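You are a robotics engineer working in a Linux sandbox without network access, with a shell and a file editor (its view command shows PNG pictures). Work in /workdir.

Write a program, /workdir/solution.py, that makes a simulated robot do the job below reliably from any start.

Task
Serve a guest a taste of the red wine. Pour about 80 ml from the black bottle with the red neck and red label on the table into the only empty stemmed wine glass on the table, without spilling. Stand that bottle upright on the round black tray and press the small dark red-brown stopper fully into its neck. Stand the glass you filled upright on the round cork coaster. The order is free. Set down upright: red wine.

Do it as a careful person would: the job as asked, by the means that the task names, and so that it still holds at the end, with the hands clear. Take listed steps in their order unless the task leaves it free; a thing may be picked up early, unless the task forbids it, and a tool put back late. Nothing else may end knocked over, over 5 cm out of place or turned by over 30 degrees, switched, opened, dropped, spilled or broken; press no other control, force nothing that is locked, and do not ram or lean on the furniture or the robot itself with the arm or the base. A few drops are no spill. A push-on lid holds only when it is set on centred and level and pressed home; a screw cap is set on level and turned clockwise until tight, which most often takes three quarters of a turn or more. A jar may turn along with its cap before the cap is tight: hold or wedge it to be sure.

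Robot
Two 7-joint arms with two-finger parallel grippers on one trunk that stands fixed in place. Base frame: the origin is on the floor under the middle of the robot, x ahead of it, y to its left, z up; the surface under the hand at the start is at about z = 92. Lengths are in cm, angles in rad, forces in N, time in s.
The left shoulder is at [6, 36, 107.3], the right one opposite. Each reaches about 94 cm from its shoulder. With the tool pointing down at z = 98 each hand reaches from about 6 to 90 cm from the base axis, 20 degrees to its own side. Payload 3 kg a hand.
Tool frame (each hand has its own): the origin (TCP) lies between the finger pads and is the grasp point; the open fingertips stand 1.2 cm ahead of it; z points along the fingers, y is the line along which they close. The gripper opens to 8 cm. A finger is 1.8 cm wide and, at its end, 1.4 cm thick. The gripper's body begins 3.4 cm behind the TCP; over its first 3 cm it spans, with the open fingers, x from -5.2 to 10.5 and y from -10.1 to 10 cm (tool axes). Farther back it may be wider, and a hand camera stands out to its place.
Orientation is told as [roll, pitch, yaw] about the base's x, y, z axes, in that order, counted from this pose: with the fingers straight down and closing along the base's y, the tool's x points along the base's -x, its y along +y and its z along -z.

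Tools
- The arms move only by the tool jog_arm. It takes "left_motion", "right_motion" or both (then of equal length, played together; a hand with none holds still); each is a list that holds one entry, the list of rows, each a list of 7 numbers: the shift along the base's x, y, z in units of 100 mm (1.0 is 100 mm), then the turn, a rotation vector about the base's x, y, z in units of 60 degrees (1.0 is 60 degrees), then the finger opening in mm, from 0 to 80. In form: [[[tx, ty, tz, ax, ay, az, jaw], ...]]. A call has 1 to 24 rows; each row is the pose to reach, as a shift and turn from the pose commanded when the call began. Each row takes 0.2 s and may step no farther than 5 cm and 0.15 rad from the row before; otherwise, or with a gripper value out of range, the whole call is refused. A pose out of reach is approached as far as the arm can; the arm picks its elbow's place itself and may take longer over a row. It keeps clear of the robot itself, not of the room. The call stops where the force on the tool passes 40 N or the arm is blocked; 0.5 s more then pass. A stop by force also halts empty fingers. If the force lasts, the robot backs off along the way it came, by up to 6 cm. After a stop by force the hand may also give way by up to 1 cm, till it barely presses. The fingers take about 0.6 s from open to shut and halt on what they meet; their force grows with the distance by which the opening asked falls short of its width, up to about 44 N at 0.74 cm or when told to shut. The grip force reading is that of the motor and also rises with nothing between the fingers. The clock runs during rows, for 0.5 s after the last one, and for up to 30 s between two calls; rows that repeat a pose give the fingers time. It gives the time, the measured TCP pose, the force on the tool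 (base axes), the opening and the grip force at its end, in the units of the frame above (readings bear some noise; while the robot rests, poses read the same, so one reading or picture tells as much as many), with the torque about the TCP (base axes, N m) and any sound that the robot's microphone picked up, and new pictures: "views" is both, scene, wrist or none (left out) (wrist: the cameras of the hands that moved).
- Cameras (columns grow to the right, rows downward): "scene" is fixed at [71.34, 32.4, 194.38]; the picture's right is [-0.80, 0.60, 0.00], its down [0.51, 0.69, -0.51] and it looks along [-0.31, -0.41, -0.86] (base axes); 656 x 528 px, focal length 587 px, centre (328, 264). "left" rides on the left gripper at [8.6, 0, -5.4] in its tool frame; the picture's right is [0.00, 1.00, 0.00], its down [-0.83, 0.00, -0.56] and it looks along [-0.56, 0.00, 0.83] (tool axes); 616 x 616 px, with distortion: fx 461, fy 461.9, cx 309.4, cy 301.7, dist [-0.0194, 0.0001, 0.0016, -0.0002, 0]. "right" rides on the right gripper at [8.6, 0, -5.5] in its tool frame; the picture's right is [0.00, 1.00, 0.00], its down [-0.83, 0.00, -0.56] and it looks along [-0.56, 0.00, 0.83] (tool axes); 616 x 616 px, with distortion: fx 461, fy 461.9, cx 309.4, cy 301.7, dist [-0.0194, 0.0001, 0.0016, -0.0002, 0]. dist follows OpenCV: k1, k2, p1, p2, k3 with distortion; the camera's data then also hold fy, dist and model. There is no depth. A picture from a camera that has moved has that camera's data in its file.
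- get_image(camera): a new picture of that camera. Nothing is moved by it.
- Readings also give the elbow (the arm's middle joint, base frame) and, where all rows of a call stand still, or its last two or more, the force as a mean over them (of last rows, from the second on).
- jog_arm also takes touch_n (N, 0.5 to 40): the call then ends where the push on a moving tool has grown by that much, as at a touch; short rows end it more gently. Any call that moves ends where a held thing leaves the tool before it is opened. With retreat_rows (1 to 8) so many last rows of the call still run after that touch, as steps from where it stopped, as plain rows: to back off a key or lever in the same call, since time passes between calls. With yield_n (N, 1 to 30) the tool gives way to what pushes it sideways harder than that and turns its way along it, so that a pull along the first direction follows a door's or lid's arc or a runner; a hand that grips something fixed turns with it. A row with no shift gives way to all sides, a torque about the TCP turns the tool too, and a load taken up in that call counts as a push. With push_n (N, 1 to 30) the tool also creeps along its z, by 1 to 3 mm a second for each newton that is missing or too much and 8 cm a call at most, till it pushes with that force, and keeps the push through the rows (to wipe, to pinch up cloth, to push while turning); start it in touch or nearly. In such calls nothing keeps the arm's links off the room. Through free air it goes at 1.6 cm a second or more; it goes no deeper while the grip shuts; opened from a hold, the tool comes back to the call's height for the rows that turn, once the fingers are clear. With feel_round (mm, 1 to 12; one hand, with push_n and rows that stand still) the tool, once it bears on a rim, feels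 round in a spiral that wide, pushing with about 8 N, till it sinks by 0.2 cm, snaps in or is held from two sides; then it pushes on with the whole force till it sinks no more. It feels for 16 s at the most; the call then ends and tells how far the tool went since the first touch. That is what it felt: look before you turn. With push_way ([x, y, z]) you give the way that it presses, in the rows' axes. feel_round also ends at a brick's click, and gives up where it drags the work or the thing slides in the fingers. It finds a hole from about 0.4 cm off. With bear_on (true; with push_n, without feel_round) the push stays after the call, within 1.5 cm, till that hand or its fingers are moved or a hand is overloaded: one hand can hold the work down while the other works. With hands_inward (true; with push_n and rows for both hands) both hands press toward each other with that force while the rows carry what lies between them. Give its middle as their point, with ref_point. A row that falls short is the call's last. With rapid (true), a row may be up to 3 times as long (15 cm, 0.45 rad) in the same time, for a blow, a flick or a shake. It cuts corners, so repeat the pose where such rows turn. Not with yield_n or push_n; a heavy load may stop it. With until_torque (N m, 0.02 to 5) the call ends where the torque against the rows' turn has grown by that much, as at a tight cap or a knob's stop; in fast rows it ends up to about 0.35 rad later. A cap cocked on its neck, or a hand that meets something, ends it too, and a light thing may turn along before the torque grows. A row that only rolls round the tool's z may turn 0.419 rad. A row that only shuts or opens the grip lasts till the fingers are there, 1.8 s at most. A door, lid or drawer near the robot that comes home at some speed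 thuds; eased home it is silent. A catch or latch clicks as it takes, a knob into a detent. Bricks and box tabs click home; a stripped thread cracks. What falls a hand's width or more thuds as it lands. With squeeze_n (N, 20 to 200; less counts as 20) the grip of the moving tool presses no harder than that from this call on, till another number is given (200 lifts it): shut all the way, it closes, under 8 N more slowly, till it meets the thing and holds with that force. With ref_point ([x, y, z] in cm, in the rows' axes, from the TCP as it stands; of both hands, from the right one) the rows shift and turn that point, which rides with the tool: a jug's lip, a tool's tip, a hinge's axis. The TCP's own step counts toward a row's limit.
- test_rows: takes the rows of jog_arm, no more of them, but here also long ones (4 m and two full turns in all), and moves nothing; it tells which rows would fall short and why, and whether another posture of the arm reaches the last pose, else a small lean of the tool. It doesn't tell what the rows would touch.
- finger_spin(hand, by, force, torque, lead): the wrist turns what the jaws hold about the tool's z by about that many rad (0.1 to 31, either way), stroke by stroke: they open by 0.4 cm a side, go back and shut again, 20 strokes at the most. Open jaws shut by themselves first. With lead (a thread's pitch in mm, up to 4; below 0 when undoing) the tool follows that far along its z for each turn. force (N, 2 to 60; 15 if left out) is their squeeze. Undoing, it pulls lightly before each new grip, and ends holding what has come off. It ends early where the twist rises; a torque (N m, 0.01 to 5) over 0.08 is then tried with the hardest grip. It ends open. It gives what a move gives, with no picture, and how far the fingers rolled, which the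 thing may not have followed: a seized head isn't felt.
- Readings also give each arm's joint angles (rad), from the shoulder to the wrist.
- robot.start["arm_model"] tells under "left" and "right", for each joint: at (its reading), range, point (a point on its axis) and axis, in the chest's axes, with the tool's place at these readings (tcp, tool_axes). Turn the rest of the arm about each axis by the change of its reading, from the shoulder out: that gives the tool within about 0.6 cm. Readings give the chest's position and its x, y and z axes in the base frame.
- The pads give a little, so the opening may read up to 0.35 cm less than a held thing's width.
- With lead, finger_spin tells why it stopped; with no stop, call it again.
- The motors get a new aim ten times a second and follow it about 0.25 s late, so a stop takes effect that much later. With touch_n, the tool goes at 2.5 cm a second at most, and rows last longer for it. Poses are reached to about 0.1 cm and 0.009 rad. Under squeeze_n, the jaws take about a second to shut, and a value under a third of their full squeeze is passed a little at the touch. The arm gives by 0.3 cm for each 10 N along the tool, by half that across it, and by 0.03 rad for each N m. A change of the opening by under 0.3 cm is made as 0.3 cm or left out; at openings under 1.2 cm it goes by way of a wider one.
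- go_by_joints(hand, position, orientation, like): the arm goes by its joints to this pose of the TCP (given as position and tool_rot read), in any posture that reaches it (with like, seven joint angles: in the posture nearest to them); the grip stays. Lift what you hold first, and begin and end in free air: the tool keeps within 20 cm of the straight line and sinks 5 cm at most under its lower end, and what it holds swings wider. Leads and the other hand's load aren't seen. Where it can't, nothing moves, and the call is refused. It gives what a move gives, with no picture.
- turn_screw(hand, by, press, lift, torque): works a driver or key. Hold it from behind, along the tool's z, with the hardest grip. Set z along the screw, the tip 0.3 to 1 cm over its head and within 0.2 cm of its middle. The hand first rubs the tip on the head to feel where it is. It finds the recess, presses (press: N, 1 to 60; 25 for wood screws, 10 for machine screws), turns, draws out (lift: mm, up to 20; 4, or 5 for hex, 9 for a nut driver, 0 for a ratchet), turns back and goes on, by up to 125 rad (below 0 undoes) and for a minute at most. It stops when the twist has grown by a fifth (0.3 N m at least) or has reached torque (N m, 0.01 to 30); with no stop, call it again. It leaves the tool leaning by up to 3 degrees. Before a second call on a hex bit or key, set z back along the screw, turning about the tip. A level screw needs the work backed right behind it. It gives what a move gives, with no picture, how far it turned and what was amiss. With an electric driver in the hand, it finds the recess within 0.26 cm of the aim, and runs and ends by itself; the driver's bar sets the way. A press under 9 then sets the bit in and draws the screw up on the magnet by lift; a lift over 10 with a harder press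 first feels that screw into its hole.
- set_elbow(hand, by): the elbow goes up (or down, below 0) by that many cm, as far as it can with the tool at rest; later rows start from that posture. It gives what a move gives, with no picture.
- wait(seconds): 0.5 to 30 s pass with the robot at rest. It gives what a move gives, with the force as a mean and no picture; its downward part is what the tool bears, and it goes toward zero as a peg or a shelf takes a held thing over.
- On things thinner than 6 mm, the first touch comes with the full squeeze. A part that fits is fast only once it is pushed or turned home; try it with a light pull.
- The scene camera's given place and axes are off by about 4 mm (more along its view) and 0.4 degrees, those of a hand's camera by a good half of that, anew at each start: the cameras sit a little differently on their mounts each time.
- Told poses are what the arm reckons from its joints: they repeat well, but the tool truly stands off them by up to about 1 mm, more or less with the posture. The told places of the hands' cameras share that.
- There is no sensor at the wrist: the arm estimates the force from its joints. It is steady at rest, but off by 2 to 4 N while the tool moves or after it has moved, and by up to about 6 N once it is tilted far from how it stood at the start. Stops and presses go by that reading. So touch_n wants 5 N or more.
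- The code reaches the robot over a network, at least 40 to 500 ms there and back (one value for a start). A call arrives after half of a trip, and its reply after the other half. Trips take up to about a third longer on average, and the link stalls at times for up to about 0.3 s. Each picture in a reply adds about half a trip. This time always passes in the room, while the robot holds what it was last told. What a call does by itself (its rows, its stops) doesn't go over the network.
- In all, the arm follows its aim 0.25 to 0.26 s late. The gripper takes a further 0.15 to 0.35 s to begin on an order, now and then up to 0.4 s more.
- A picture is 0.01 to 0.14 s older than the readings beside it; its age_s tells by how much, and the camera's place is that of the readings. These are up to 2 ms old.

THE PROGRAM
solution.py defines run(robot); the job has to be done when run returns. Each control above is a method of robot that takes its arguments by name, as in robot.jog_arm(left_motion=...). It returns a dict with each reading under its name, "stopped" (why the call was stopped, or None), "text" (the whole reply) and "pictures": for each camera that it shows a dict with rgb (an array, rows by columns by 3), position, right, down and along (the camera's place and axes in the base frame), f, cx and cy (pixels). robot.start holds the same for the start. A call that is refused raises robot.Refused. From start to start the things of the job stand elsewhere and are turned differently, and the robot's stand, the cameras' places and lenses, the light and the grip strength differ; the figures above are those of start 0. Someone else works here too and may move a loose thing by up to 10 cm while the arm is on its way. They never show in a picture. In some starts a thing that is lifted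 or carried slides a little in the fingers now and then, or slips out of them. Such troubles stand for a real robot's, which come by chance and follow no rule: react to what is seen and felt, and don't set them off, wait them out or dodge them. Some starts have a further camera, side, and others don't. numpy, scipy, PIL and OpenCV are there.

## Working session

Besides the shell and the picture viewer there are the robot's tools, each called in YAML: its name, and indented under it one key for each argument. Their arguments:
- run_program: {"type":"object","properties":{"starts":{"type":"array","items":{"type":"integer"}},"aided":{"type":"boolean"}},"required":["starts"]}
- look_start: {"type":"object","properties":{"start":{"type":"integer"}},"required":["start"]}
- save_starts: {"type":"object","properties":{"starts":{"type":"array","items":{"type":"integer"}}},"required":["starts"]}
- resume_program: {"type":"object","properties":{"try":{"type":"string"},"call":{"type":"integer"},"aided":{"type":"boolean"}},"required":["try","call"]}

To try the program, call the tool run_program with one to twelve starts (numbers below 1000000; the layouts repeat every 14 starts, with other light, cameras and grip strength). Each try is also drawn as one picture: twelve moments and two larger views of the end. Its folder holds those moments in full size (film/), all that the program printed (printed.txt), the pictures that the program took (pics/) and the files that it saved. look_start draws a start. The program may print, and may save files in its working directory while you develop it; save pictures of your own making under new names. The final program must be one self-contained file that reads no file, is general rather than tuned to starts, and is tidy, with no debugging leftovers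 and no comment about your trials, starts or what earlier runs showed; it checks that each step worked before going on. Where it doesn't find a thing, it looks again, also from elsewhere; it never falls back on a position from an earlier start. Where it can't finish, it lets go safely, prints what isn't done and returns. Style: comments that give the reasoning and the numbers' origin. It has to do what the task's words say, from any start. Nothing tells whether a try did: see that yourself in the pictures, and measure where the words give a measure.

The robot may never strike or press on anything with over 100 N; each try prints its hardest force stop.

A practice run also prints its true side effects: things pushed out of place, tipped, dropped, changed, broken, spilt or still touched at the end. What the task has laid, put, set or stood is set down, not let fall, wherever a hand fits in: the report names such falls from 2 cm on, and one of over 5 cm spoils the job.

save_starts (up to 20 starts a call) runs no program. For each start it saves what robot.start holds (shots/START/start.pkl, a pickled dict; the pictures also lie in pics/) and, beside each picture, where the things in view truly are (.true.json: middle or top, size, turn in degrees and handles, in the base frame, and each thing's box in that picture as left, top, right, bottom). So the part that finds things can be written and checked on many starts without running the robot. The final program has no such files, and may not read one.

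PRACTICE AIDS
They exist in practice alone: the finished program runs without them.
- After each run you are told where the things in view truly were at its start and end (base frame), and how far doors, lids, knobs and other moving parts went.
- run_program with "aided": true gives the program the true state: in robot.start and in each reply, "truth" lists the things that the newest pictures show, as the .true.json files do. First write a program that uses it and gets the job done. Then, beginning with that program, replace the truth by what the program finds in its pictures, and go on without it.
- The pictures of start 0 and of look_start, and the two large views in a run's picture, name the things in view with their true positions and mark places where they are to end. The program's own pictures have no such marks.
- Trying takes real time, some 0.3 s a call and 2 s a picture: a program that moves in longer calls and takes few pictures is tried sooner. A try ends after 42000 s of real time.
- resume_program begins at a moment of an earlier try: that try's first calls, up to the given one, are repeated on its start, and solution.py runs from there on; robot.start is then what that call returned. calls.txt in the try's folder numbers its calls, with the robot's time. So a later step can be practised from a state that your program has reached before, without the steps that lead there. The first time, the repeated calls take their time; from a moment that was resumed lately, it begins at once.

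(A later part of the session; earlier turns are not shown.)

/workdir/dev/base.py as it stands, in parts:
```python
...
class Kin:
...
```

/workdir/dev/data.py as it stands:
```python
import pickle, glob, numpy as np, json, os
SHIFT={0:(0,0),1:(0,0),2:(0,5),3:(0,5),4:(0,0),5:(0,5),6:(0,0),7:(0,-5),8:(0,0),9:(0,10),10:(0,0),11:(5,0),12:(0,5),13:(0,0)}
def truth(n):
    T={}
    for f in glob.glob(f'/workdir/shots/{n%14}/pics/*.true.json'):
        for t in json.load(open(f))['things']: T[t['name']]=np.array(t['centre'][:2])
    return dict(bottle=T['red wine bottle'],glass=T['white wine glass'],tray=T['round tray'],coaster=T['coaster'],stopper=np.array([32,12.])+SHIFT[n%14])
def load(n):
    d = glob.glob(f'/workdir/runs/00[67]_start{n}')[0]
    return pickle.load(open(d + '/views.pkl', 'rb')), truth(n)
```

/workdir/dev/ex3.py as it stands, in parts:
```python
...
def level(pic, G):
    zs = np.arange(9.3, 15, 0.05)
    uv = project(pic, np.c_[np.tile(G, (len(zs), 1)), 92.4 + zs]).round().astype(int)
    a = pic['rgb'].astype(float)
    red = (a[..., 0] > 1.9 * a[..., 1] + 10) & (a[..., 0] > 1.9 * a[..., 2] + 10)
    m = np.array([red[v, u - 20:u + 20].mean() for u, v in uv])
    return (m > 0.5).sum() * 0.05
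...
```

View /workdir/dev/o.png

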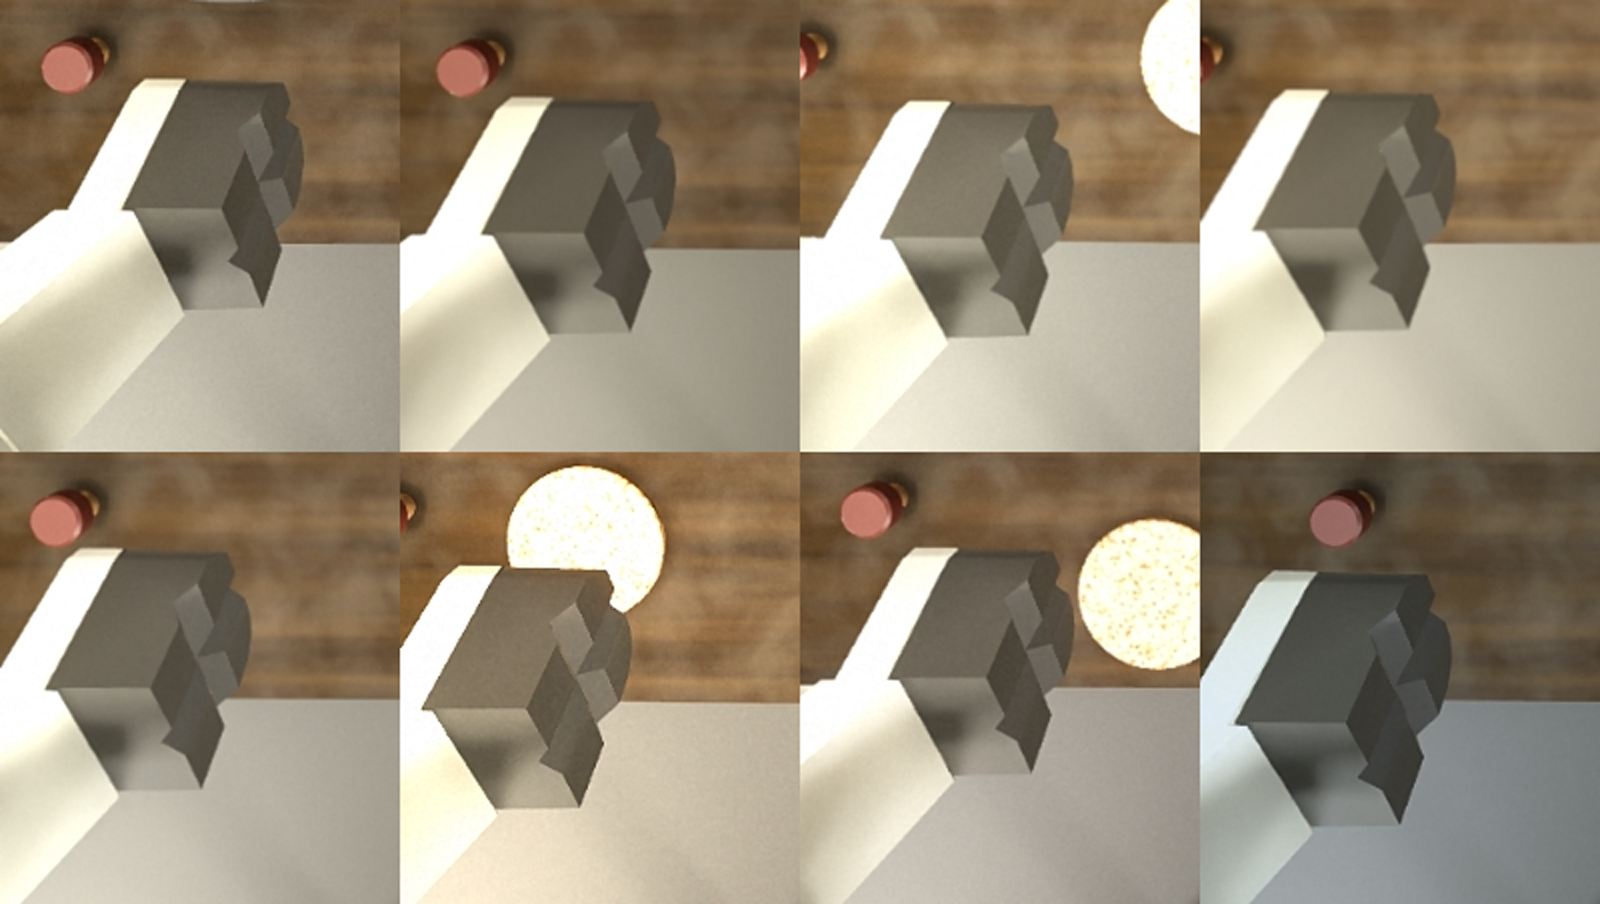

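```bash
cd /workdir/dev; python3 - <<'E'
from base import *
from data import *
for n in (15,):
    V,T=load(n)
    for p in V:
        t,R=p['tool']; print(n,p['cam'],np.round(R.T@(p['position']-t),2),np.round(R.T@p['along'],4))
E
mkdir -p src; cat > src/a_head.py <<'E'
"""Serve a taste of red wine with the two-armed robot.

The empty glass and the bottle are first brought to the tray, where both hands reach
them and nothing stands in the way. The right hand pours while the left hand's camera
reads the level. Then the bottle is stood on the tray and stoppered, and the glass is
taken to the coaster.

Lengths are in cm, forces in N and angles in degrees unless noted. Heights of things
count from their foot. Their shapes were measured in close pictures and with the jaws.
"""
import warnings

import cv2
import numpy as np
from scipy import ndimage, sparse
from scipy.sparse.csgraph import dijkstra
from scipy.spatial.transform import Rotation

HANDS = ("left", "right")
UP = np.array([0.0, 0.0, 1.0])
TABLE_Z = 92.0                          # as told; checked against the pictures
AREA = (16.0, 104.0, -62.0, 56.0)       # x and y limits of what the arms can work on

# Outlines as (height, radius) pairs.
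GLASS_FOOT = [(0.2, 3.85)]
GLASS_BOWL = [(9.5, 1.9), (10, 2.45), (11, 3.3), (12, 3.8), (13, 4.1), (14, 4.27), (15, 4.3),
              (16, 4.27), (17, 4.15), (18, 4.0), (19, 3.8), (20, 3.6), (21.2, 3.3)]
GLASS_H, BOTTLE_H, STOPPER_H, PLUG_H = 21.2, 33.3, 3.4, 1.7
BOTTLE_R, TRAY_FLOOR, COASTER_H = 3.75, 0.4, 0.6


class Trouble(Exception):
    """A step can't be finished."""


# ---------------------------------------------------------------- geometry

FINGERS_DOWN = np.diag([-1.0, 1.0, -1.0])


def turn(vector):
    return cv2.Rodrigues(np.asarray(vector, float))[0]


def turn_between(start, end):
    return Rotation.from_matrix(end @ start.T).as_rotvec()


def axes_of(rpy):
    return Rotation.from_euler("xyz", rpy).as_matrix() @ FINGERS_DOWN


def rpy_of(axes):
    with warnings.catch_warnings():         # level fingers sit at the Euler angles' pole
        warnings.simplefilter("ignore")
        return Rotation.from_matrix(axes @ FINGERS_DOWN).as_euler("xyz")


def aim(heading, dip, roll):
    """Tool axes for fingers that point along heading and dip below the level.

    At roll 0 the camera is under the hand, at +-180 on top of it.
    """
    heading, dip, roll = np.radians([heading, dip, roll])
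    return turn([0, 0, heading]) @ turn([0, dip - np.pi / 2, 0]) @ FINGERS_DOWN @ turn([0, 0, roll])


def toward(heading):
    heading = np.radians(heading)
    return np.stack([np.cos(heading), np.sin(heading)], -1)


def bearing(vector):
    return np.degrees(np.arctan2(vector[..., 1], vector[..., 0]))


def length(vector):
    return np.linalg.norm(vector, axis=-1)


def grid(box, step):
    xs, ys = np.arange(box[0], box[1], step), np.arange(box[2], box[3], step)
    return np.stack(np.meshgrid(xs, ys, indexing="ij"), -1)


def at_height(xy, z):
    xy = np.asarray(xy, float)
    return np.concatenate([xy, np.broadcast_to(z, xy.shape[:-1])[..., None]], -1)


def circle(centre, radius, count=72):
    return centre + at_height(radius * toward(np.arange(count) * 360.0 / count), 0.0)

E
cat > src/b_view.py <<'E'

# ---------------------------------------------------------------- pictures

def blur(image, sigma):
    return cv2.GaussianBlur(image, (0, 0), sigma)


def sample(image, pixels):
    """Interpolated values of an image at an array of (column, row) places; 0 outside it."""
    flat = np.nan_to_num(pixels).reshape(-1, 2).astype(np.float32)
    padded = np.resize(flat, (-(-len(flat) // 1000), 1000, 2))      # remap wants short rows
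    values = cv2.remap(image, padded, None, cv2.INTER_LINEAR)
    return values.reshape(-1, *image.shape[2:])[:len(flat)].reshape(pixels.shape[:-1] + image.shape[2:])


def ramp(value, low, high):
    return np.clip((value - low) / (high - low), 0, 1)


# The corner where a dark pad meets its white finger: its place in the tool frame with
# open jaws, its mean pixel over many camera mountings, and its two edges in pixels.
PAD_CORNER = np.array([0.9, 4.93, -0.65])
PAD_PIXELS = np.array([[44.2, 492.8], [574.4, 494.0]])
PAD_EDGES = np.array([[29.5, -56.0], [28.5, 49.0]])
# What a finger hides, as points in the tool frame counted from its pad's face.
FINGER = np.array([[x, y, z] for x in (-1.3, 1.3) for y, z in ((-0.3, 1.6), (1.6, 1.6), (-0.3, -1.2), (4.5, -3.4), (1.2, -3.4))])


class View:
    """One picture of a hand camera, with the measures that the finders work on."""

    def __init__(self, picture, tool, opening, mount_error):
        self.rgb, self.tool, self.opening = picture["rgb"], tool, opening
        self.axes = np.array([picture["right"], picture["down"], picture["along"]], float)
        self.told_eye = np.array(picture["position"], float)
        self.focal = np.array([picture["f"], picture.get("fy", picture["f"])])
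        self.centre = np.array([picture["cx"], picture["cy"]])
        self.dist = picture.get("dist", np.zeros(5))
        self.mount_error = mount_error
        # Logarithms make contrast and colour independent of exposure and colour cast.
        self.log = np.log(self.rgb.astype(np.float32) + 8)
        self.free = np.zeros(self.rgb.shape[:2], np.float32)
        self.free[3:-3, 3:-3] = 1
        for side in (-1, 1):
            finger = (FINGER + [0, opening / 2, 0]) * [1, side, 1]
            self.hide(tool[0] + finger @ tool[1].T)
        self.layers = {}

    @property
    def eye(self):
        return self.told_eye + self.mount_error @ self.axes

    def project(self, points):
        """Pixels of points; far outside the picture for points beside or behind the camera."""
        local = (np.asarray(points, float) - self.eye) @ self.axes.T
        depth = np.maximum(local[..., 2:], 0.3 * length(local)[..., None] + 1e-6)
        x, y = np.moveaxis(local[..., :2] / depth, -1, 0)
        k1, k2, p1, p2, _ = self.dist
        r2 = x * x + y * y
        gain = 1 + r2 * (k1 + r2 * k2)
        bent = np.stack([x * gain + 2 * p1 * x * y + p2 * (r2 + 2 * x * x),
                         y * gain + 2 * p2 * x * y + p1 * (r2 + 2 * y * y)], -1)
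        return np.where(local[..., 2:] > 0, self.centre + self.focal * bent, -1e3)

    def hide(self, points):
        """Leave out of all measures what the hull of these points covers."""
        hull = cv2.convexHull(self.project(points).astype(np.float32))
        cv2.fillConvexPoly(self.free, hull.astype(np.int32), 0)

    def layer(self, name):
        if not self.layers:
            self.make_layers()
        return self.layers[name]

    def make_layers(self):
        red, green, blue = np.moveaxis(blur(self.log, 1.2), -1, 0)
        colour = np.stack([(red + green + blue) / 3, red - green, green - blue], -1)
        # Colours are told against the table's own. It is the commonest brown on the
        # near part of the table; (4.45, 0.2, 0.31) is that brown in average light.
        pixels = self.project(at_height(grid((24, 84, -40, 40), 0.5), TABLE_Z))
        seen = sample(colour, pixels)[sample(self.free, pixels) > 0.99]
        table = np.array([4.45, 0.2, 0.31])
        for reach in ((0.9, 0.14, 0.2), (0.5, 0.09, 0.14), (0.5, 0.09, 0.14)):
            alike = (np.abs(seen - table) < reach).all(1)
            if alike.sum() > 100:
                table = np.median(seen[alike], 0)
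        light, reddish, yellowish = np.moveaxis(colour - table.astype(np.float32), -1, 0)
        # The grain and shadows of the wood stay within these limits.
        wood = ((light > -0.8) & (light < 0.55) & (reddish > -0.1) & (yellowish > -0.17)
                & (yellowish < 0.3) & (np.abs(reddish - 0.4 * yellowish) < 0.09))
        sharp = blur(self.log, 0.8)
        self.layers = {
            "wood": wood.astype(np.float32),
            "bright": ramp(light, 0.4, 0.75),
            "red": ramp(reddish, 0.3, 0.6),
            "maroon": ramp(reddish - 0.6 * yellowish, 0.04, 0.14),
            "grey": ramp(-reddish, 0.04, 0.11) * ramp(-light, -1.0, -0.8),
            "light": sharp.mean(2),
            "slope": np.dstack([cv2.Sobel(sharp, -1, 1, 0), cv2.Sobel(sharp, -1, 0, 1)]) / 8,
        }

    def pad_corner_map(self, side):
        """How well each pixel within 45 of the usual one fits the corner of a finger's pad."""
        mirror = np.array([1 - 2 * side, 1])
        places = PAD_PIXELS[side] + grid((-45, 45.1, -45, 45.1), 0.5)
        light, fit = blur(self.log.mean(2), 0.8), 1.0
        for edge in PAD_EDGES:
            outward = np.array([-abs(edge[1]), edge[0] * np.sign(edge[1])]) / length(edge) * mirror
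            line = places[:, :, None] + np.linspace(0.15, 0.9, 12)[:, None] * edge * mirror
            inside = sample(self.free * 0 + 1, line + 1.2 * outward) > 0.99
            step = (sample(light, line + 1.2 * outward) - sample(light, line - 1.2 * outward)) * inside
            fit = fit * np.sqrt(np.maximum(step.sum(2) / np.maximum(inside.sum(2), 6), 0))
        return fit


def camera_offset(views):
    """How far a hand camera sits from its told place (its own axes), from the open fingers in its pictures.

    The told place is off by some 2 mm, too much for the 3 mm of play round the glass.
    The fingers are so near that their shift in the picture is due to the place alone.
    """
    shifts = []
    for side in (0, 1):
        fit = sum(view.pad_corner_map(side) for view in views)
        shifts.append(np.array(np.unravel_index(fit.argmax(), fit.shape)) * 0.5 - 45)
    view = views[0]
    depth = (view.tool[0] + view.tool[1] @ PAD_CORNER - view.told_eye) @ view.axes[2]
    usual, now = (PAD_PIXELS - view.centre) / view.focal, (PAD_PIXELS + shifts - view.centre) / view.focal
    new_depth = depth * (usual[1, 0] - usual[0, 0]) / (now[1, 0] - now[0, 0])
    offset = np.append(depth * usual.mean(0) - new_depth * now.mean(0), depth - new_depth)
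    plausible = abs(shifts[0][1] - shifts[1][1]) < 10 and length(offset) < 1.0
    return offset if plausible else np.zeros(3)

E
cat > src/c_find.py <<'E'

# ---------------------------------------------------------------- finding things

# Every thing of the job is round and stands upright, so two numbers place it.
#   marks: (layer, height, inner radius, outer radius, wanted): that ring, seen in the plane
#          at that height, should show that layer (1) or not (0); "round" asks for edges
#          that run along the ring. They tell the thing from its neighbours.
#   parts: convex pieces whose outlines give the exact place.
#   least: the lowest score that is believed.
THINGS = {
    "tray": dict(
        marks=[("grey", 0.4, 0, 12, 1), ("wood", 2.4, 12.5, 14, 0), ("round", 2.4, 14.1, 14.5, 1)],
        parts=[[(2.4, 14.5)]], least=0.3),
    "coaster": dict(
        marks=[("bright", 0.6, 0, 4.6, 1), ("bright", 0.6, 5.4, 6.4, 0), ("round", 0.6, 4.8, 5.2, 1)],
        parts=[[(0, 5.0), (0.6, 5.0)]], least=0.3),
    "stopper": dict(
        marks=[("maroon", 3.4, 0, 1.3, 1), ("maroon", 2.6, 2.6, 3.4, 0), ("wood", 2.6, 2.8, 3.6, 1), ("round", 3.4, 1.45, 1.75, 1)],
        parts=[[(1.7, 1.6), (3.4, 1.6)]], least=0.3),
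    "bottle": dict(
        marks=[("red", 28.6, 0, 0.7, 1), ("red", 30.4, 0, 0.7, 1), ("red", 29.5, 4.0, 5.0, 0), ("wood", 18, 0, 2.5, 0), ("round", 33.3, 1.3, 1.7, 1)],
        parts=[[(26.5, 1.52), (33.3, 1.52)], [(33.3, 1.52)]], least=0.3),
    "glass": dict(
        marks=[("round", 21.2, 3.15, 3.35, 1), ("round", 0.2, 3.7, 3.95, 1), ("wood", 11.5, 0, 2.5, 1), ("red", 11.5, 0, 2.5, 0)],
        parts=[[(21.2, 3.25)], GLASS_BOWL, GLASS_FOOT], least=0.3),
}


def mark_map(views, mark, floor, box, step):
    """Mean over the views of how well one mark is met, for a thing at each place of the box."""
    layer, height, inner, outer, wanted = mark
    cells = int(outer / step) + 2
    offsets = grid((-cells, cells + 0.5, -cells, cells + 0.5), 1.0) * step
    radius = length(offsets)
    ring = (ramp(radius, inner - step, inner) * ramp(-radius, -outer - step, -outer)).astype(np.float32)
    ring /= ring.sum()
    spin = 2 * np.radians(bearing(offsets))
    places = grid(box, step)
    wider = places[0, 0] + (grid((0, places.shape[0] + 2 * cells, 0, places.shape[1] + 2 * cells), 1.0) - cells) * step

    def spread(image, kernel):
        return cv2.filter2D(image, -1, kernel.astype(np.float32))[cells:-cells, cells:-cells]

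    total = cover = 0.0
    for view in views:
        pixels = view.project(at_height(wider, floor + height))
        free = sample(view.free, pixels)
        if layer == "round":
            # The edge direction as a doubled angle: light and dark lines count alike, and
            # straight wood grain cancels round the ring. 0.03 is the slope of mere grain.
            light = sample(view.layer("light"), pixels)
            gx, gy = cv2.Sobel(light, -1, 0, 1) / 8, cv2.Sobel(light, -1, 1, 0) / 8
            weight = free / (blur(gx * gx + gy * gy, 0.8) + 0.03 ** 2)
            met = (spread(blur(gx * gx - gy * gy, 0.8) * weight, ring * np.cos(spin))
                   + spread(blur(2 * gx * gy, 0.8) * weight, ring * np.sin(spin)))
            met = cv2.dilate(met, np.ones((3, 3), np.uint8))    # views disagree by a cell
        else:
            shown = sample(view.layer(layer), pixels)
            met = spread((shown if wanted else 1 - shown) * free, ring)
        total, cover = total + met, cover + spread(free, ring)
    return np.maximum(total, 0) / (cover + 0.1 * len(views))


def outline(view, part, foot, up=UP):
    """Points on the edge of a convex part as this view sees it, and the edge's normals in pixels."""
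    lean = turn(np.cross(UP, up))
    points = np.vstack([circle(height * UP, radius) for height, radius in part]) @ lean.T + foot
    pixels = view.project(points)
    corners = cv2.convexHull(pixels.astype(np.float32), returnPoints=False).ravel()
    corners = np.append(corners, corners[0])
    run = np.append(0, np.cumsum(length(np.diff(pixels[corners], axis=0))))
    even = np.linspace(0, run[-1], 100, endpoint=False)
    points = np.stack([np.interp(even, run, values) for values in points[corners].T], -1)
    pixels = view.project(points)
    along = np.roll(pixels, -1, 0) - np.roll(pixels, 1, 0)
    return points, along[:, ::-1] * [1, -1] / (length(along)[:, None] + 1e-9)


def edge_fit(views, parts, foot, shifts):
    """How sharply the views show the parts' outlines for the thing at foot plus each shift."""
    total = cover = 0.0
    for view in views:
        for part in parts:
            points, normals = outline(view, part, foot)
            pixels = view.project(points + shifts[:, None])
            slope = view.layer("slope")
            gx, gy = sample(slope[..., :3], pixels), sample(slope[..., 3:], pixels)
            across = length(gx * normals[:, :1] + gy * normals[:, 1:])
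            along = length(gx * normals[:, 1:] - gy * normals[:, :1])
            # Saturating, so that a few glints don't outweigh a faint but whole edge.
            edge = np.maximum(across - along, 0)
            free = sample(view.free, pixels)
            total, cover = total + (edge / (edge + 0.08) * free).sum(1), cover + free.sum(1)
    return total / (cover + 20)


def refine(views, parts, foot, reach=0.9, free_height=False):
    """The foot that fits the outlines best, by ever finer search, and the fit's quality."""
    foot = np.array(foot, float)
    for span, count in ((reach, 13), (reach / 5, 7), (reach / 15, 7)):
        steps = np.linspace(-span, span, count)
        shifts = np.stack(np.meshgrid(steps, steps, steps if free_height else [0.0]), -1).reshape(-1, 3)
        fit = edge_fit(views, parts, foot, shifts)
        foot += shifts[fit.argmax()]
    return foot, fit.max()


def candidates(views, thing, floor, box, count=3):
    step = 0.2
    maps = [mark_map(views, mark, floor, box, step) for mark in thing["marks"]]
    score, places, found = np.prod(maps, 0), grid(box, step), []
    for _ in range(count):
        best = np.unravel_index(score.argmax(), score.shape)
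        foot, fit = refine(views, thing["parts"], at_height(places[best], floor))
        found.append((score[best] * fit, foot, score[best], fit, [m[best] for m in maps]))
        score[length(places - places[best]) < 3] = 0
    return sorted(found, key=lambda item: -item[0])

E
cat > lib.py <<'E'
import glob
for f in sorted(glob.glob('/workdir/dev/src/[a-y]_*.py')): exec(compile(open(f).read(),f,'exec'))
import data
def views_of(n,calib=True):
    V,T=data.load(n); E={h:np.zeros(3) for h in HANDS}
    W=[View(p,p['tool'],p['width'],E[p['cam']]) for p in V]
    for w,p in zip(W,V): w.cam=p['cam']
    if calib:
        for h in HANDS: E[h][:]=camera_offset([w for w in W if w.cam==h][:3])
    return W,T,E
E
cat > t8.py <<'E'
from lib import *
import time,sys
np.set_printoptions(precision=2,suppress=True,linewidth=200)
for n in range(14,28):
    t0=time.process_time(); W,T,E=views_of(n); t1=time.process_time()
    print(n,E['left'],E['right'],round(t1-t0,1))
    for name in sys.argv[1:]:
        c=candidates(W,THINGS[name],92,AREA,2)
        print('   ',name,'err',c[0][1][:2]-T[name],np.array([c[0][2],c[0][3]]),np.array(c[0][4]),'| 2nd',c[1][1][:2],np.array([c[1][2],c[1][3]]),np.array(c[1][4]),round(time.process_time()-t1,1))
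E
python3 t8.py glass bottle
```

```text
15 left [ 8.56 -0.06 -5.55] [-5.633e-01 -3.000e-04  8.263e-01]
15 right [ 8.5  -0.12 -5.49] [-0.5627  0.0015  0.8266]
15 left [ 8.59 -0.05 -5.56] [-5.633e-01  3.000e-04  8.262e-01]
15 right [ 8.52 -0.09 -5.51] [-5.629e-01  3.000e-04  8.265e-01]
15 left [ 8.64  0.06 -5.57] [-0.5623 -0.0012  0.8269]
15 right [ 8.64  0.05 -5.45] [-5.623e-01  2.000e-04  8.270e-01]
15 left [ 8.64  0.04 -5.55] [-0.5616 -0.0011  0.8274]
15 right [ 8.62  0.08 -5.51] [-0.5619  0.      0.8272]
15 left [ 8.65  0.04 -5.53] [-0.5619 -0.001   0.8272]
15 right [ 8.66  0.08 -5.49] [-5.625e-01  1.000e-04  8.267e-01]
14 [ 0.07 -0.3   0.22] [-0.27  0.03 -0.09] 0.7
    glass err [-0.   -0.02] [0.08 0.41] [0.36 0.4  0.66 0.87] | 2nd [ 27.37 -26.38] [0.02 0.17] [0.2  0.27 0.39 0.75] 3.2
    bottle err [-0.05  0.11] [0.05 0.56] [0.61 0.57 0.71 0.76 0.28] | 2nd [81.16 -7.3 ] [0.01 0.26] [0.4  0.25 0.73 0.52 0.21] 5.6
15 [-0.18 -0.06  0.44] [-0.05 -0.07  0.15] 0.7
    glass err [ 0.16 -0.04] [0.04 0.39] [0.34 0.4  0.36 0.82] | 2nd [39.84 -4.6 ] [0.02 0.12] [0.16 0.17 0.78 0.87] 3.1
    bottle err [-0.   -0.01] [0.07 0.58] [0.73 0.53 0.75 0.76 0.31] | 2nd [79.3  36.55] [0.01 0.28] [0.42 0.33 0.65 0.38 0.2 ] 5.7
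16 [-0.03 -0.07  0.65] [-0.01 -0.14  0.1 ] 0.6
    glass err [-0.1  -0.04] [0.06 0.41] [0.33 0.4  0.51 0.83] | 2nd [75.   -1.31] [0.03 0.15] [0.21 0.17 0.87 0.89] 3.1
    bottle err [-0.09 -0.13] [0.03 0.6 ] [0.5  0.5  0.7  0.76 0.21] | 2nd [ 75.42 -25.93] [0.02 0.3 ] [0.47 0.49 0.69 0.56 0.24] 5.7
17 [0.22 0.01 0.21] [0.09 0.04 0.3 ] 0.7
    glass err [-0.09  0.13] [0.07 0.38] [0.3  0.42 0.64 0.86] | 2nd [74.59 -1.89] [0.02 0.15] [0.19 0.16 0.87 0.89] 3.2
    bottle err [-0.09 -0.13] [0.05 0.49] [0.66 0.62 0.7  0.72 0.26] | 2nd [ 81.66 -27.86] [0.02 0.29] [0.46 0.45 0.66 0.67 0.2 ] 5.8
18 [ 0.1  -0.   -0.06] [ 0.12 -0.01  0.35] 0.7
    glass err [-0.    0.22] [0.07 0.36] [0.38 0.34 0.61 0.87] | 2nd [73.38 -5.85] [0.02 0.16] [0.21 0.16 0.86 0.87] 3.2
    bottle err [-0.01  0.28] [0.04 0.55] [0.57 0.54 0.68 0.74 0.26] | 2nd [ 78.71 -30.17] [0.02 0.32] [0.5  0.46 0.67 0.58 0.2 ] 5.7
19 [-0.18  0.2   0.01] [ 0.33 -0.18  0.36] 0.7
    glass err [ 0.14 -0.11] [0.05 0.37] [0.31 0.35 0.57 0.83] | 2nd [31.    4.42] [0.02 0.25] [0.19 0.31 0.54 0.63] 3.2
    bottle err [-0.67 -0.15] [0.07 0.5 ] [0.75 0.61 0.64 0.73 0.33] | 2nd [78.43 40.39] [0.01 0.33] [0.58 0.31 0.55 0.36 0.28] 5.6
20 [0.27 0.09 0.03] [ 0.09 -0.13 -0.19] 0.7
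    glass err [0.26 0.09] [0.05 0.34] [0.35 0.32 0.58 0.84] | 2nd [73.74 -6.16] [0.02 0.13] [0.17 0.15 0.87 0.87] 3.2
    bottle err [0.11 0.08] [0.09 0.53] [0.8  0.65 0.74 0.73 0.33] | 2nd [ 68.81 -15.89] [0.01 0.34] [0.4  0.21 0.72 0.62 0.17] 5.7
21 [-0.    0.04  0.03] [-0.03 -0.11  0.75] 0.6
    glass err [-0.06 -0.02] [0.08 0.37] [0.38 0.36 0.63 0.86] | 2nd [52.06 39.06] [0.02 0.23] [0.16 0.31 0.53 0.73] 3.1
    bottle err [-0.27  0.  ] [0.07 0.52] [0.75 0.66 0.66 0.67 0.33] | 2nd [79.13 34.23] [0.   0.28] [0.38 0.33 0.61 0.28 0.2 ] 5.6
22 [-0.16 -0.14  0.22] [-0.04  0.07  0.47] 0.7
    glass err [-0.16 -0.16] [0.07 0.36] [0.3  0.43 0.65 0.89] | 2nd [ 48.73 -16.96] [0.02 0.16] [0.2  0.2  0.7  0.83] 3.1
    bottle err [-0.14 -0.07] [0.06 0.52] [0.6  0.57 0.72 0.79 0.32] | 2nd [ 75.13 -20.61] [0.01 0.27] [0.4  0.33 0.71 0.61 0.22] 5.7
23 [ 0.23  0.24 -0.25] [-0.17  0.11  0.15] 0.7
    glass err [ 0.22 -0.03] [0.04 0.32] [0.3  0.33 0.5  0.84] | 2nd [74.77  3.37] [0.02 0.14] [0.18 0.14 0.86 0.88] 3.1
    bottle err [-0.06  0.06] [0.06 0.57] [0.79 0.7  0.69 0.73 0.2 ] | 2nd [80.91 -1.75] [0.01 0.26] [0.36 0.26 0.69 0.56 0.22] 5.6
24 [ 0.07  0.01 -0.04] [-0.02  0.23  0.18] 0.7
    glass err [-0.04 -0.22] [0.07 0.38] [0.39 0.36 0.56 0.86] | 2nd [ 75.77 -10.98] [0.02 0.17] [0.21 0.17 0.8  0.85] 3.1
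    bottle err [-0.08 -0.16] [0.02 0.56] [0.36 0.35 0.63 0.75 0.3 ] | 2nd [79.37 36.41] [0.01 0.27] [0.35 0.33 0.66 0.42 0.19] 5.8
25 [-0.07  0.13 -0.08] [ 0.04 -0.01  0.24] 0.7
    glass err [ 0.04 -0.2 ] [0.04 0.35] [0.22 0.38 0.54 0.86] | 2nd [74.73 -6.33] [0.02 0.16] [0.14 0.16 0.86 0.87] 3.3
    bottle err [-0.38 -0.17] [0.05 0.54] [0.6  0.58 0.72 0.77 0.27] | 2nd [ 77.7  -22.72] [0.   0.24] [0.3  0.31 0.67 0.62 0.12] 5.9
26 [ 0.26 -0.1   0.16] [-0.07  0.16  0.21] 0.7
    glass err [-0.05 -0.1 ] [0.06 0.37] [0.38 0.33 0.57 0.84] | 2nd [83.5  34.82] [0.02 0.23] [0.19 0.18 0.73 0.75] 3.4
    bottle err [-0.19 -0.27] [0.08 0.49] [0.7  0.56 0.74 0.71 0.39] | 2nd [62.91 -5.7 ] [0.01 0.25] [0.39 0.42 0.72 0.33 0.13] 6.1
27 [-0.13  0.14  0.2 ] [-0.09  0.17  0.28] 0.8
    glass err [0.16 0.03] [0.07 0.39] [0.34 0.32 0.68 0.86] | 2nd [73.6  -6.24] [0.03 0.17] [0.24 0.14 0.86 0.87] 3.3
    bottle err [0.01 0.08] [0.06 0.64] [0.7  0.63 0.67 0.7  0.29] | 2nd [ 82.51 -30.3 ] [0.01 0.35] [0.5  0.42 0.63 0.62 0.11] 6.1
```

```bash
cd /workdir/dev; python3 t8.py tray coaster stopper | grep -v '^[0-9]' | sort -s -k1,1; cat > t9.py <<'E'
from lib import *
import pickle
np.set_printoptions(precision=2,suppress=True,linewidth=200)
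A=[]
def px(ws):
    o=[]
    for side in (0,1):
        fit=sum(w.pad_corner_map(side) for w in ws); o.append(PAD_PIXELS[side]+np.array(np.unravel_index(fit.argmax(),fit.shape))*.5-45)
    return np.ravel(o)
for n in range(14,28):
    W,T,E=views_of(n,False)
    for h in HANDS:
        ws=[w for w in W if w.cam==h]; a=np.array([px([w]) for w in ws]); A.append(px(ws))
        if np.abs(a-A[-1]).max()>1.1: print(n,h,np.abs(a-A[-1]).max(1))
for i in range(14):
    s=pickle.load(open(f'../shots/{i}/start.pkl','rb'))
    for h in HANDS:
        A.append(px([View(s['pictures'][h],(np.array(s[h+'_position']),axes_of(s[h+'_tool_rot'])),8,np.zeros(3))]))
A=np.array(A); print(A[:28].mean(0),A[28:].mean(0),A.mean(0),A.std(0),A.min(0),A.max(0), (A[:,1]-A[:,3]).std())
print(A[::2].mean(0),A[1::2].mean(0))
E
python3 t9.py
```

```text
    coaster err [-0.08  0.08] [0.41 0.81] [0.75 0.75 0.72] | 2nd [ 52.22 -24.5 ] [0.09 0.26] [0.64 0.43 0.32] 4.8
    coaster err [ 0.09 -0.07] [0.44 0.69] [0.75 0.78 0.75] | 2nd [ 52.93 -24.62] [0.09 0.26] [0.63 0.43 0.32] 4.5
    coaster err [-0.19 -0.12] [0.53 0.77] [0.81 0.82 0.8 ] | 2nd [ 55.56 -21.21] [0.09 0.22] [0.66 0.43 0.31] 4.4
    coaster err [0.19 0.1 ] [0.43 0.66] [0.74 0.78 0.75] | 2nd [ 55.86 -21.59] [0.09 0.26] [0.66 0.43 0.33] 4.5
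    coaster err [-0.06  0.21] [0.5 0.8] [0.8  0.81 0.78] | 2nd [ 51.97 -24.32] [0.09 0.26] [0.64 0.42 0.32] 4.5
    coaster err [-0.04 -0.16] [0.43 0.74] [0.75 0.76 0.75] | 2nd [ 52.08 -19.25] [0.08 0.23] [0.63 0.41 0.32] 4.5
    coaster err [ 0.08 -0.06] [0.38 0.73] [0.76 0.72 0.7 ] | 2nd [ 54.57 -29.64] [0.08 0.28] [0.62 0.4  0.33] 4.5
    coaster err [-0.04 -0.11] [0.48 0.73] [0.78 0.8  0.77] | 2nd [ 52.18 -29.69] [0.09 0.26] [0.62 0.41 0.34] 4.4
    coaster err [-0.17  0.02] [0.46 0.83] [0.78 0.77 0.76] | 2nd [ 51.98 -24.65] [0.09 0.28] [0.64 0.43 0.32] 4.3
    coaster err [ 0.05 -0.03] [0.47 0.75] [0.77 0.79 0.77] | 2nd [ 52.65 -14.44] [0.1  0.24] [0.66 0.46 0.32] 4.8
    coaster err [-0.01 -0.11] [0.39 0.73] [0.75 0.74 0.7 ] | 2nd [ 52.03 -24.7 ] [0.08 0.28] [0.63 0.4  0.34] 5.0
    coaster err [-0.14 -0.02] [0.48 0.71] [0.79 0.79 0.77] | 2nd [ 58.13 -24.66] [0.09 0.24] [0.64 0.42 0.33] 4.6
    coaster err [-0.1  -0.14] [0.47 0.76] [0.79 0.78 0.76] | 2nd [ 51.93 -19.91] [0.09 0.25] [0.66 0.44 0.32] 4.8
    coaster err [0.1  0.03] [0.5 0.8] [0.8  0.81 0.77] | 2nd [ 52.15 -24.5 ] [0.09 0.27] [0.63 0.42 0.33] 4.5
    stopper err [-0.03  0.01] [0.34 0.55] [0.79 0.79 0.79 0.7 ] | 2nd [71.69 -5.7 ] [0.02 0.22] [0.47 0.7  0.36 0.17] 6.8
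    stopper err [-0.05 -0.01] [0.31 0.54] [0.75 0.78 0.78 0.68] | 2nd [50.26 49.21] [0.02 0.36] [0.45 0.75 0.32 0.19] 6.5
    stopper err [-0.28  0.01] [0.18 0.56] [0.63 0.68 0.68 0.61] | 2nd [ 75.69 -26.87] [0.02 0.29] [0.43 0.6  0.34 0.26] 6.4
    stopper err [-0.13  0.19] [0.19 0.54] [0.67 0.68 0.68 0.61] | 2nd [ 79.74 -24.24] [0.03 0.22] [0.46 0.74 0.52 0.15] 6.5
    stopper err [-0.    0.15] [0.25 0.57] [0.7  0.76 0.76 0.62] | 2nd [87.92 -8.12] [0.02 0.21] [0.29 0.66 0.61 0.16] 6.6
    stopper err [ 0.13 -0.03] [0.19 0.49] [0.66 0.68 0.68 0.6 ] | 2nd [52.17 54.47] [0.02 0.32] [0.44 0.7  0.31 0.22] 6.5
    stopper err [-0.08 -0.07] [0.23 0.48] [0.69 0.73 0.73 0.63] | 2nd [ 64.06 -17.08] [0.03 0.23] [0.57 0.67 0.38 0.18] 6.5
    stopper err [-0.13  0.08] [0.28 0.49] [0.76 0.76 0.76 0.65] | 2nd [ 84.97 -13.83] [0.02 0.22] [0.25 0.69 0.69 0.15] 6.3
    stopper err [-0.18 -0.05] [0.32 0.51] [0.75 0.78 0.78 0.69] | 2nd [88.94 -7.14] [0.02 0.25] [0.3  0.66 0.54 0.22] 6.3
    stopper err [-0.13 -0.13] [0.18 0.54] [0.66 0.67 0.67 0.6 ] | 2nd [ 83.62 -13.43] [0.02 0.23] [0.31 0.76 0.45 0.21] 6.9
    stopper err [-0.12 -0.03] [0.22 0.57] [0.67 0.72 0.72 0.63] | 2nd [50.69 49.29] [0.02 0.36] [0.48 0.74 0.33 0.18] 7.0
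    stopper err [0.06 0.17] [0.44 0.5 ] [0.83 0.85 0.85 0.73] | 2nd [93.28 -8.99] [0.02 0.2 ] [0.29 0.67 0.62 0.16] 6.8
    stopper err [-0.18 -0.07] [0.34 0.61] [0.73 0.8  0.8  0.73] | 2nd [50.36 54.3 ] [0.03 0.34] [0.51 0.75 0.32 0.21] 7.1
    stopper err [0.02 0.11] [0.32 0.54] [0.76 0.78 0.79 0.68] | 2nd [ 78.2 -27.9] [0.03 0.22] [0.64 0.72 0.47 0.14] 6.5
    tray err [-0.04  0.  ] [0.67 0.78] [0.88 0.89 0.86] | 2nd [52.06  1.41] [0.2  0.31] [0.88 0.56 0.42] 2.9
    tray err [ 0.07 -0.04] [0.63 0.74] [0.88 0.87 0.82] | 2nd [53.26  9.66] [0.19 0.33] [0.87 0.6  0.36] 2.6
    tray err [-0.25 -0.09] [0.62 0.77] [0.87 0.86 0.83] | 2nd [52.54 14.06] [0.2  0.36] [0.86 0.62 0.37] 2.6
    tray err [-0.12  0.06] [0.62 0.64] [0.87 0.86 0.82] | 2nd [53.55 14.66] [0.2  0.32] [0.86 0.63 0.38] 2.6
    tray err [-0.01  0.11] [0.61 0.74] [0.87 0.86 0.82] | 2nd [53.52 14.9 ] [0.18 0.3 ] [0.86 0.56 0.36] 2.7
    tray err [-0.05 -0.11] [0.62 0.67] [0.87 0.86 0.82] | 2nd [53.26 15.11] [0.19 0.3 ] [0.86 0.61 0.36] 2.6
    tray err [ 0.14 -0.02] [0.64 0.69] [0.88 0.87 0.83] | 2nd [53.76 10.16] [0.19 0.3 ] [0.87 0.61 0.37] 2.7
    tray err [-0.11 -0.06] [0.63 0.71] [0.88 0.87 0.82] | 2nd [61.62  9.26] [0.21 0.33] [0.87 0.62 0.38] 2.5
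    tray err [-0.14 -0.02] [0.67 0.73] [0.88 0.89 0.85] | 2nd [51.34  2.46] [0.19 0.34] [0.87 0.58 0.38] 2.5
    tray err [ 0.19 -0.07] [0.6  0.68] [0.85 0.86 0.82] | 2nd [56.12 21.06] [0.19 0.33] [0.84 0.6  0.37] 2.8
    tray err [-0.06 -0.16] [0.65 0.73] [0.88 0.87 0.84] | 2nd [53.79  9.66] [0.2  0.32] [0.88 0.61 0.37] 2.9
    tray err [0.04 0.04] [0.64 0.73] [0.88 0.87 0.83] | 2nd [58.06 12.06] [0.19 0.32] [0.88 0.62 0.36] 2.7
    tray err [-0.23 -0.07] [0.61 0.74] [0.87 0.87 0.81] | 2nd [50.27 16.27] [0.19 0.3 ] [0.87 0.61 0.36] 2.8
    tray err [0.07 0.  ] [0.64 0.76] [0.88 0.87 0.83] | 2nd [52.74  9.26] [0.18 0.35] [0.87 0.59 0.36] 2.6
[ 37.36 497.16 579.61 496.98] [ 44.31 492.76 573.85 492.61] [ 40.83 494.96 576.73 494.79] [11.43 11.37 12.16 11.25] [ 13.2 473.8 549.4 474.5] [ 67.7 519.3 605.9 518.5] 1.0958161970673286
[ 40.49 494.91 574.13 495.32] [ 41.18 495.01 579.33 494.27]
```

```bash
cd /workdir/dev; python3 - <<'E'
from base import *
np.set_printoptions(precision=2,suppress=True,linewidth=200)
s=pickle.load(open('../shots/0/start.pkl','rb'))
print([k for k in s])
for h in ('left','right'):
    K=Kin(s,h); print(K.lim.T); print(K.q0); print(K.pt); print(K.tcp)
for i in range(14):
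    s=pickle.load(open(f'../shots/{i}/start.pkl','rb')); print(i,s['left_position'],s['right_position'],s['left_tool_rot'],s['chest position'],list(s['pictures']))
E
cat ex2.py | head -70
```

```text
['stopped', 'text', 'clock', 'left_position', 'left_tool_rot', 'left_wrist_force', 'left_ft_torque', 'left_grip_width', 'left_grasp_force', 'left_joint angles', 'left_elbow', 'right_position', 'right_tool_rot', 'right_wrist_force', 'right_ft_torque', 'right_grip_width', 'right_grasp_force', 'right_joint angles', 'right_elbow', 'chest position', 'chest axes', 'pictures', 'arm_model']
[[-2.86 -1.73 -2.86  0.1  -2.86 -0.58 -3.65]
 [ 2.86  1.73  2.86  3.04  2.86  3.12  2.08]]
[ 0.43 -0.25  0.16  1.47  0.04  1.92  0.61]
[[  6.02  36.01 107.3 ]
 [  6.02  36.01 107.3 ]
 [ -1.15  39.32 137.9 ]
 [  5.44  34.79 139.93]
 [ 32.51  15.52 160.87]
 [ 32.51  15.52 160.87]
 [ 39.74  10.52 150.16]]
[ 39.73  10.54 140.16]
[[-2.86 -1.73 -2.86  0.1  -2.86 -0.58 -3.65]
 [ 2.86  1.73  2.86  3.04  2.86  3.12  2.08]]
[ 0.18 -0.23  0.18  1.4   0.04  1.97  0.37]
[[  6.   -35.99 107.3 ]
 [  6.   -35.99 107.3 ]
 [ -1.14 -37.3  138.06]
 [  6.38 -34.45 139.92]
 [ 36.26 -22.47 162.43]
 [ 36.26 -22.47 162.43]
 [ 44.48 -19.3  151.73]]
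[ 44.49 -19.31 141.73]
0 [39.74, 10.53, 140.16] [44.47, -19.29, 141.72] [0.002, 0.0, 0.002] [0.01, 0.01, 107.3] ['scene', 'right', 'left']
1 [46.3, 14.43, 136.39] [43.4, -21.57, 139.12] [0.0, 0.0, -0.002] [0.01, 0.0, 107.29] ['scene', 'right', 'left']
2 [32.18, 9.73, 144.4] [36.7, -18.43, 143.79] [0.0, 0.0, 0.0] [-0.01, 0.01, 107.29] ['scene', 'right', 'left', 'side']
3 [33.11, 5.87, 143.54] [39.24, -28.5, 141.15] [0.0, 0.0, 0.002] [-0.0, -0.0, 107.32] ['scene', 'right', 'left', 'side']
4 [33.07, 5.86, 142.02] [39.84, -27.72, 144.99] [0.002, 0.0, 0.0] [0.01, 0.0, 107.29] ['scene', 'right', 'left', 'side']
5 [31.05, 12.79, 145.93] [43.48, -21.49, 142.43] [0.0, 0.0, 0.0] [0.02, 0.01, 107.28] ['scene', 'right', 'left', 'side']
6 [37.16, 17.46, 144.93] [42.55, -23.36, 139.36] [0.0, 0.0, 0.0] [0.01, 0.01, 107.3] ['scene', 'right', 'left']
7 [33.5, 1.33, 143.82] [38.83, -35.92, 144.34] [0.0, 0.0, -0.002] [0.0, 0.01, 107.29] ['scene', 'right', 'left', 'side']
8 [38.9, 13.1, 142.64] [33.6, -23.6, 146.55] [0.0, 0.0, 0.0] [0.0, 0.01, 107.31] ['scene', 'right', 'left', 'side']
9 [51.47, 32.63, 139.23] [38.07, -15.39, 141.58] [0.0, 0.0, 0.0] [0.01, 0.0, 107.3] ['scene', 'right', 'left', 'side']
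10 [53.05, 26.8, 136.38] [46.45, -13.99, 136.43] [0.0, 0.0, 0.0] [-0.0, -0.01, 107.3] ['scene', 'right', 'left', 'side']
11 [39.95, 9.45, 139.36] [40.46, -26.83, 144.0] [0.0, 0.0, 0.0] [0.01, -0.0, 107.29] ['scene', 'right', 'left']
12 [44.87, 18.4, 141.0] [46.62, -13.32, 136.44] [0.0, 0.0, 0.0] [0.02, 0.0, 107.31] ['scene', 'right', 'left']
13 [39.98, 9.25, 138.54] [41.21, -30.96, 142.75] [0.002, 0.002, -0.002] [-0.0, -0.02, 107.3] ['scene', 'right', 'left', 'side']
def things(r): return {t['name']: np.array(t['centre']) for t in r['truth']}
def show(b):
    r = b.call('get_image', camera='scene')
    print('TRUTH', [(t['name'], t['centre'], t['tilt']) for t in r['truth'] if t['name'] in ('red wine bottle', 'white wine glass', 'red wine stopper')])
def run(robot):
    b = Bot(robot); T = things(robot.start)
    G, B, Y = T['white wine glass'][:2], T['red wine bottle'][:2], T['round tray'][:2]
    KR = Kin(robot.start, 'right')
    # glass
    R = aim(-17, 60)
    b.move('left', [*(G - [4, -1]), 124], R); b.look('left', 'pre')
    b.move('left', [*G, 117], R); b.look('left', 'pre2')
    b.move('left', [*G, 112.5], R, step=1, touch_n=5); b.look('left', 'at')
    b.grip('left', 0, squeeze_n=25); b.grip('left', 0, 3)
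    b.move('left', [*G, 116.5], R, step=1); show(b); b.look('left', 'held')
    r = b.call('wait', seconds=10); print(r['left_mean force'], r['left_grip_width'], r['left_grasp_force']); show(b)
    GS = Y + [2, 7.5]
    b.move('left', [*GS, 116.5], R, step=2); show(b)
    b.move('left', [*GS, 112.0], R, step=0.4, touch_n=5); show(b)
    b.grip('left', 80)
    b.move('left', [*GS, 120], R, step=2); show(b)
    b.move('left', *cam_pose([GS[0] - 18, GS[1] + 16, 114], [*GS, 107])); b.look('left', 'watch')
    # bottle
    yaw = np.degrees(np.arctan2(B[1] + 36, B[0] - 6)) - 40
    R = aim(yaw, 15, 180); p = np.array([*B, 121.5])
    pre = p - 10 * R[:, 2] + [0, 0, 12]
    q, ok = KR.ik(pre, R, [0.4, 0.1, 0.4, 2.0, -2.1, 1.2, -0.6]); print(q, ok)
    r = b.call('go_by_joints', hand='right', position=pre.tolist(), orientation=R_to_rpy(R).tolist(), like=q.tolist()); print(r['text'])
    b.move('right', p - 10 * R[:, 2], R); b.look('right', 'pre')
    b.move('right', p, R, step=2, touch_n=6); b.look('right', 'at')
    b.grip('right', 0); b.grip('right', 0, 3)
    b.move('right', p + [0, 0, 4], R, step=1); show(b)
    r = b.call('wait', seconds=5); print(r['right_mean force'], r['right_ft_torque'], r['right_grip_width'], r['right_grasp_force']); show(b)
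    BS = Y + [-2, -5.5]
    R = aim(0, 15, 180)
    b.move('right', [*BS, 125.5], R, step=2, turn=0.06); show(b)
    b.move('right', [*BS, 121], R, step=0.4, touch_n=10); show(b)
    b.grip('right', 80)
    R = aim(0, 0, 180)
    b.move('right', [BS[0] - 7, BS[1], 121], R); show(b)
    b.move('right', [BS[0] - 7, BS[1], 105], R); b.look('right', 'body')
    b.move('right', [BS[0] - 0.5, BS[1], 105], R, step=0.7, touch_n=5); b.look('right', 'body2'); show(b)
    b.grip('right', 0); b.grip('right', 0, 3); show(b)
    b.move('right', [BS[0] - 0.5, BS[1], 108], R, step=1); show(b)
    r = b.call('wait', seconds=5); print(r['right_mean force'], r['right_ft_torque'], r['right_grip_width'], r['right_grasp_force']); show(b)
    b.look('left', 'watch')
```

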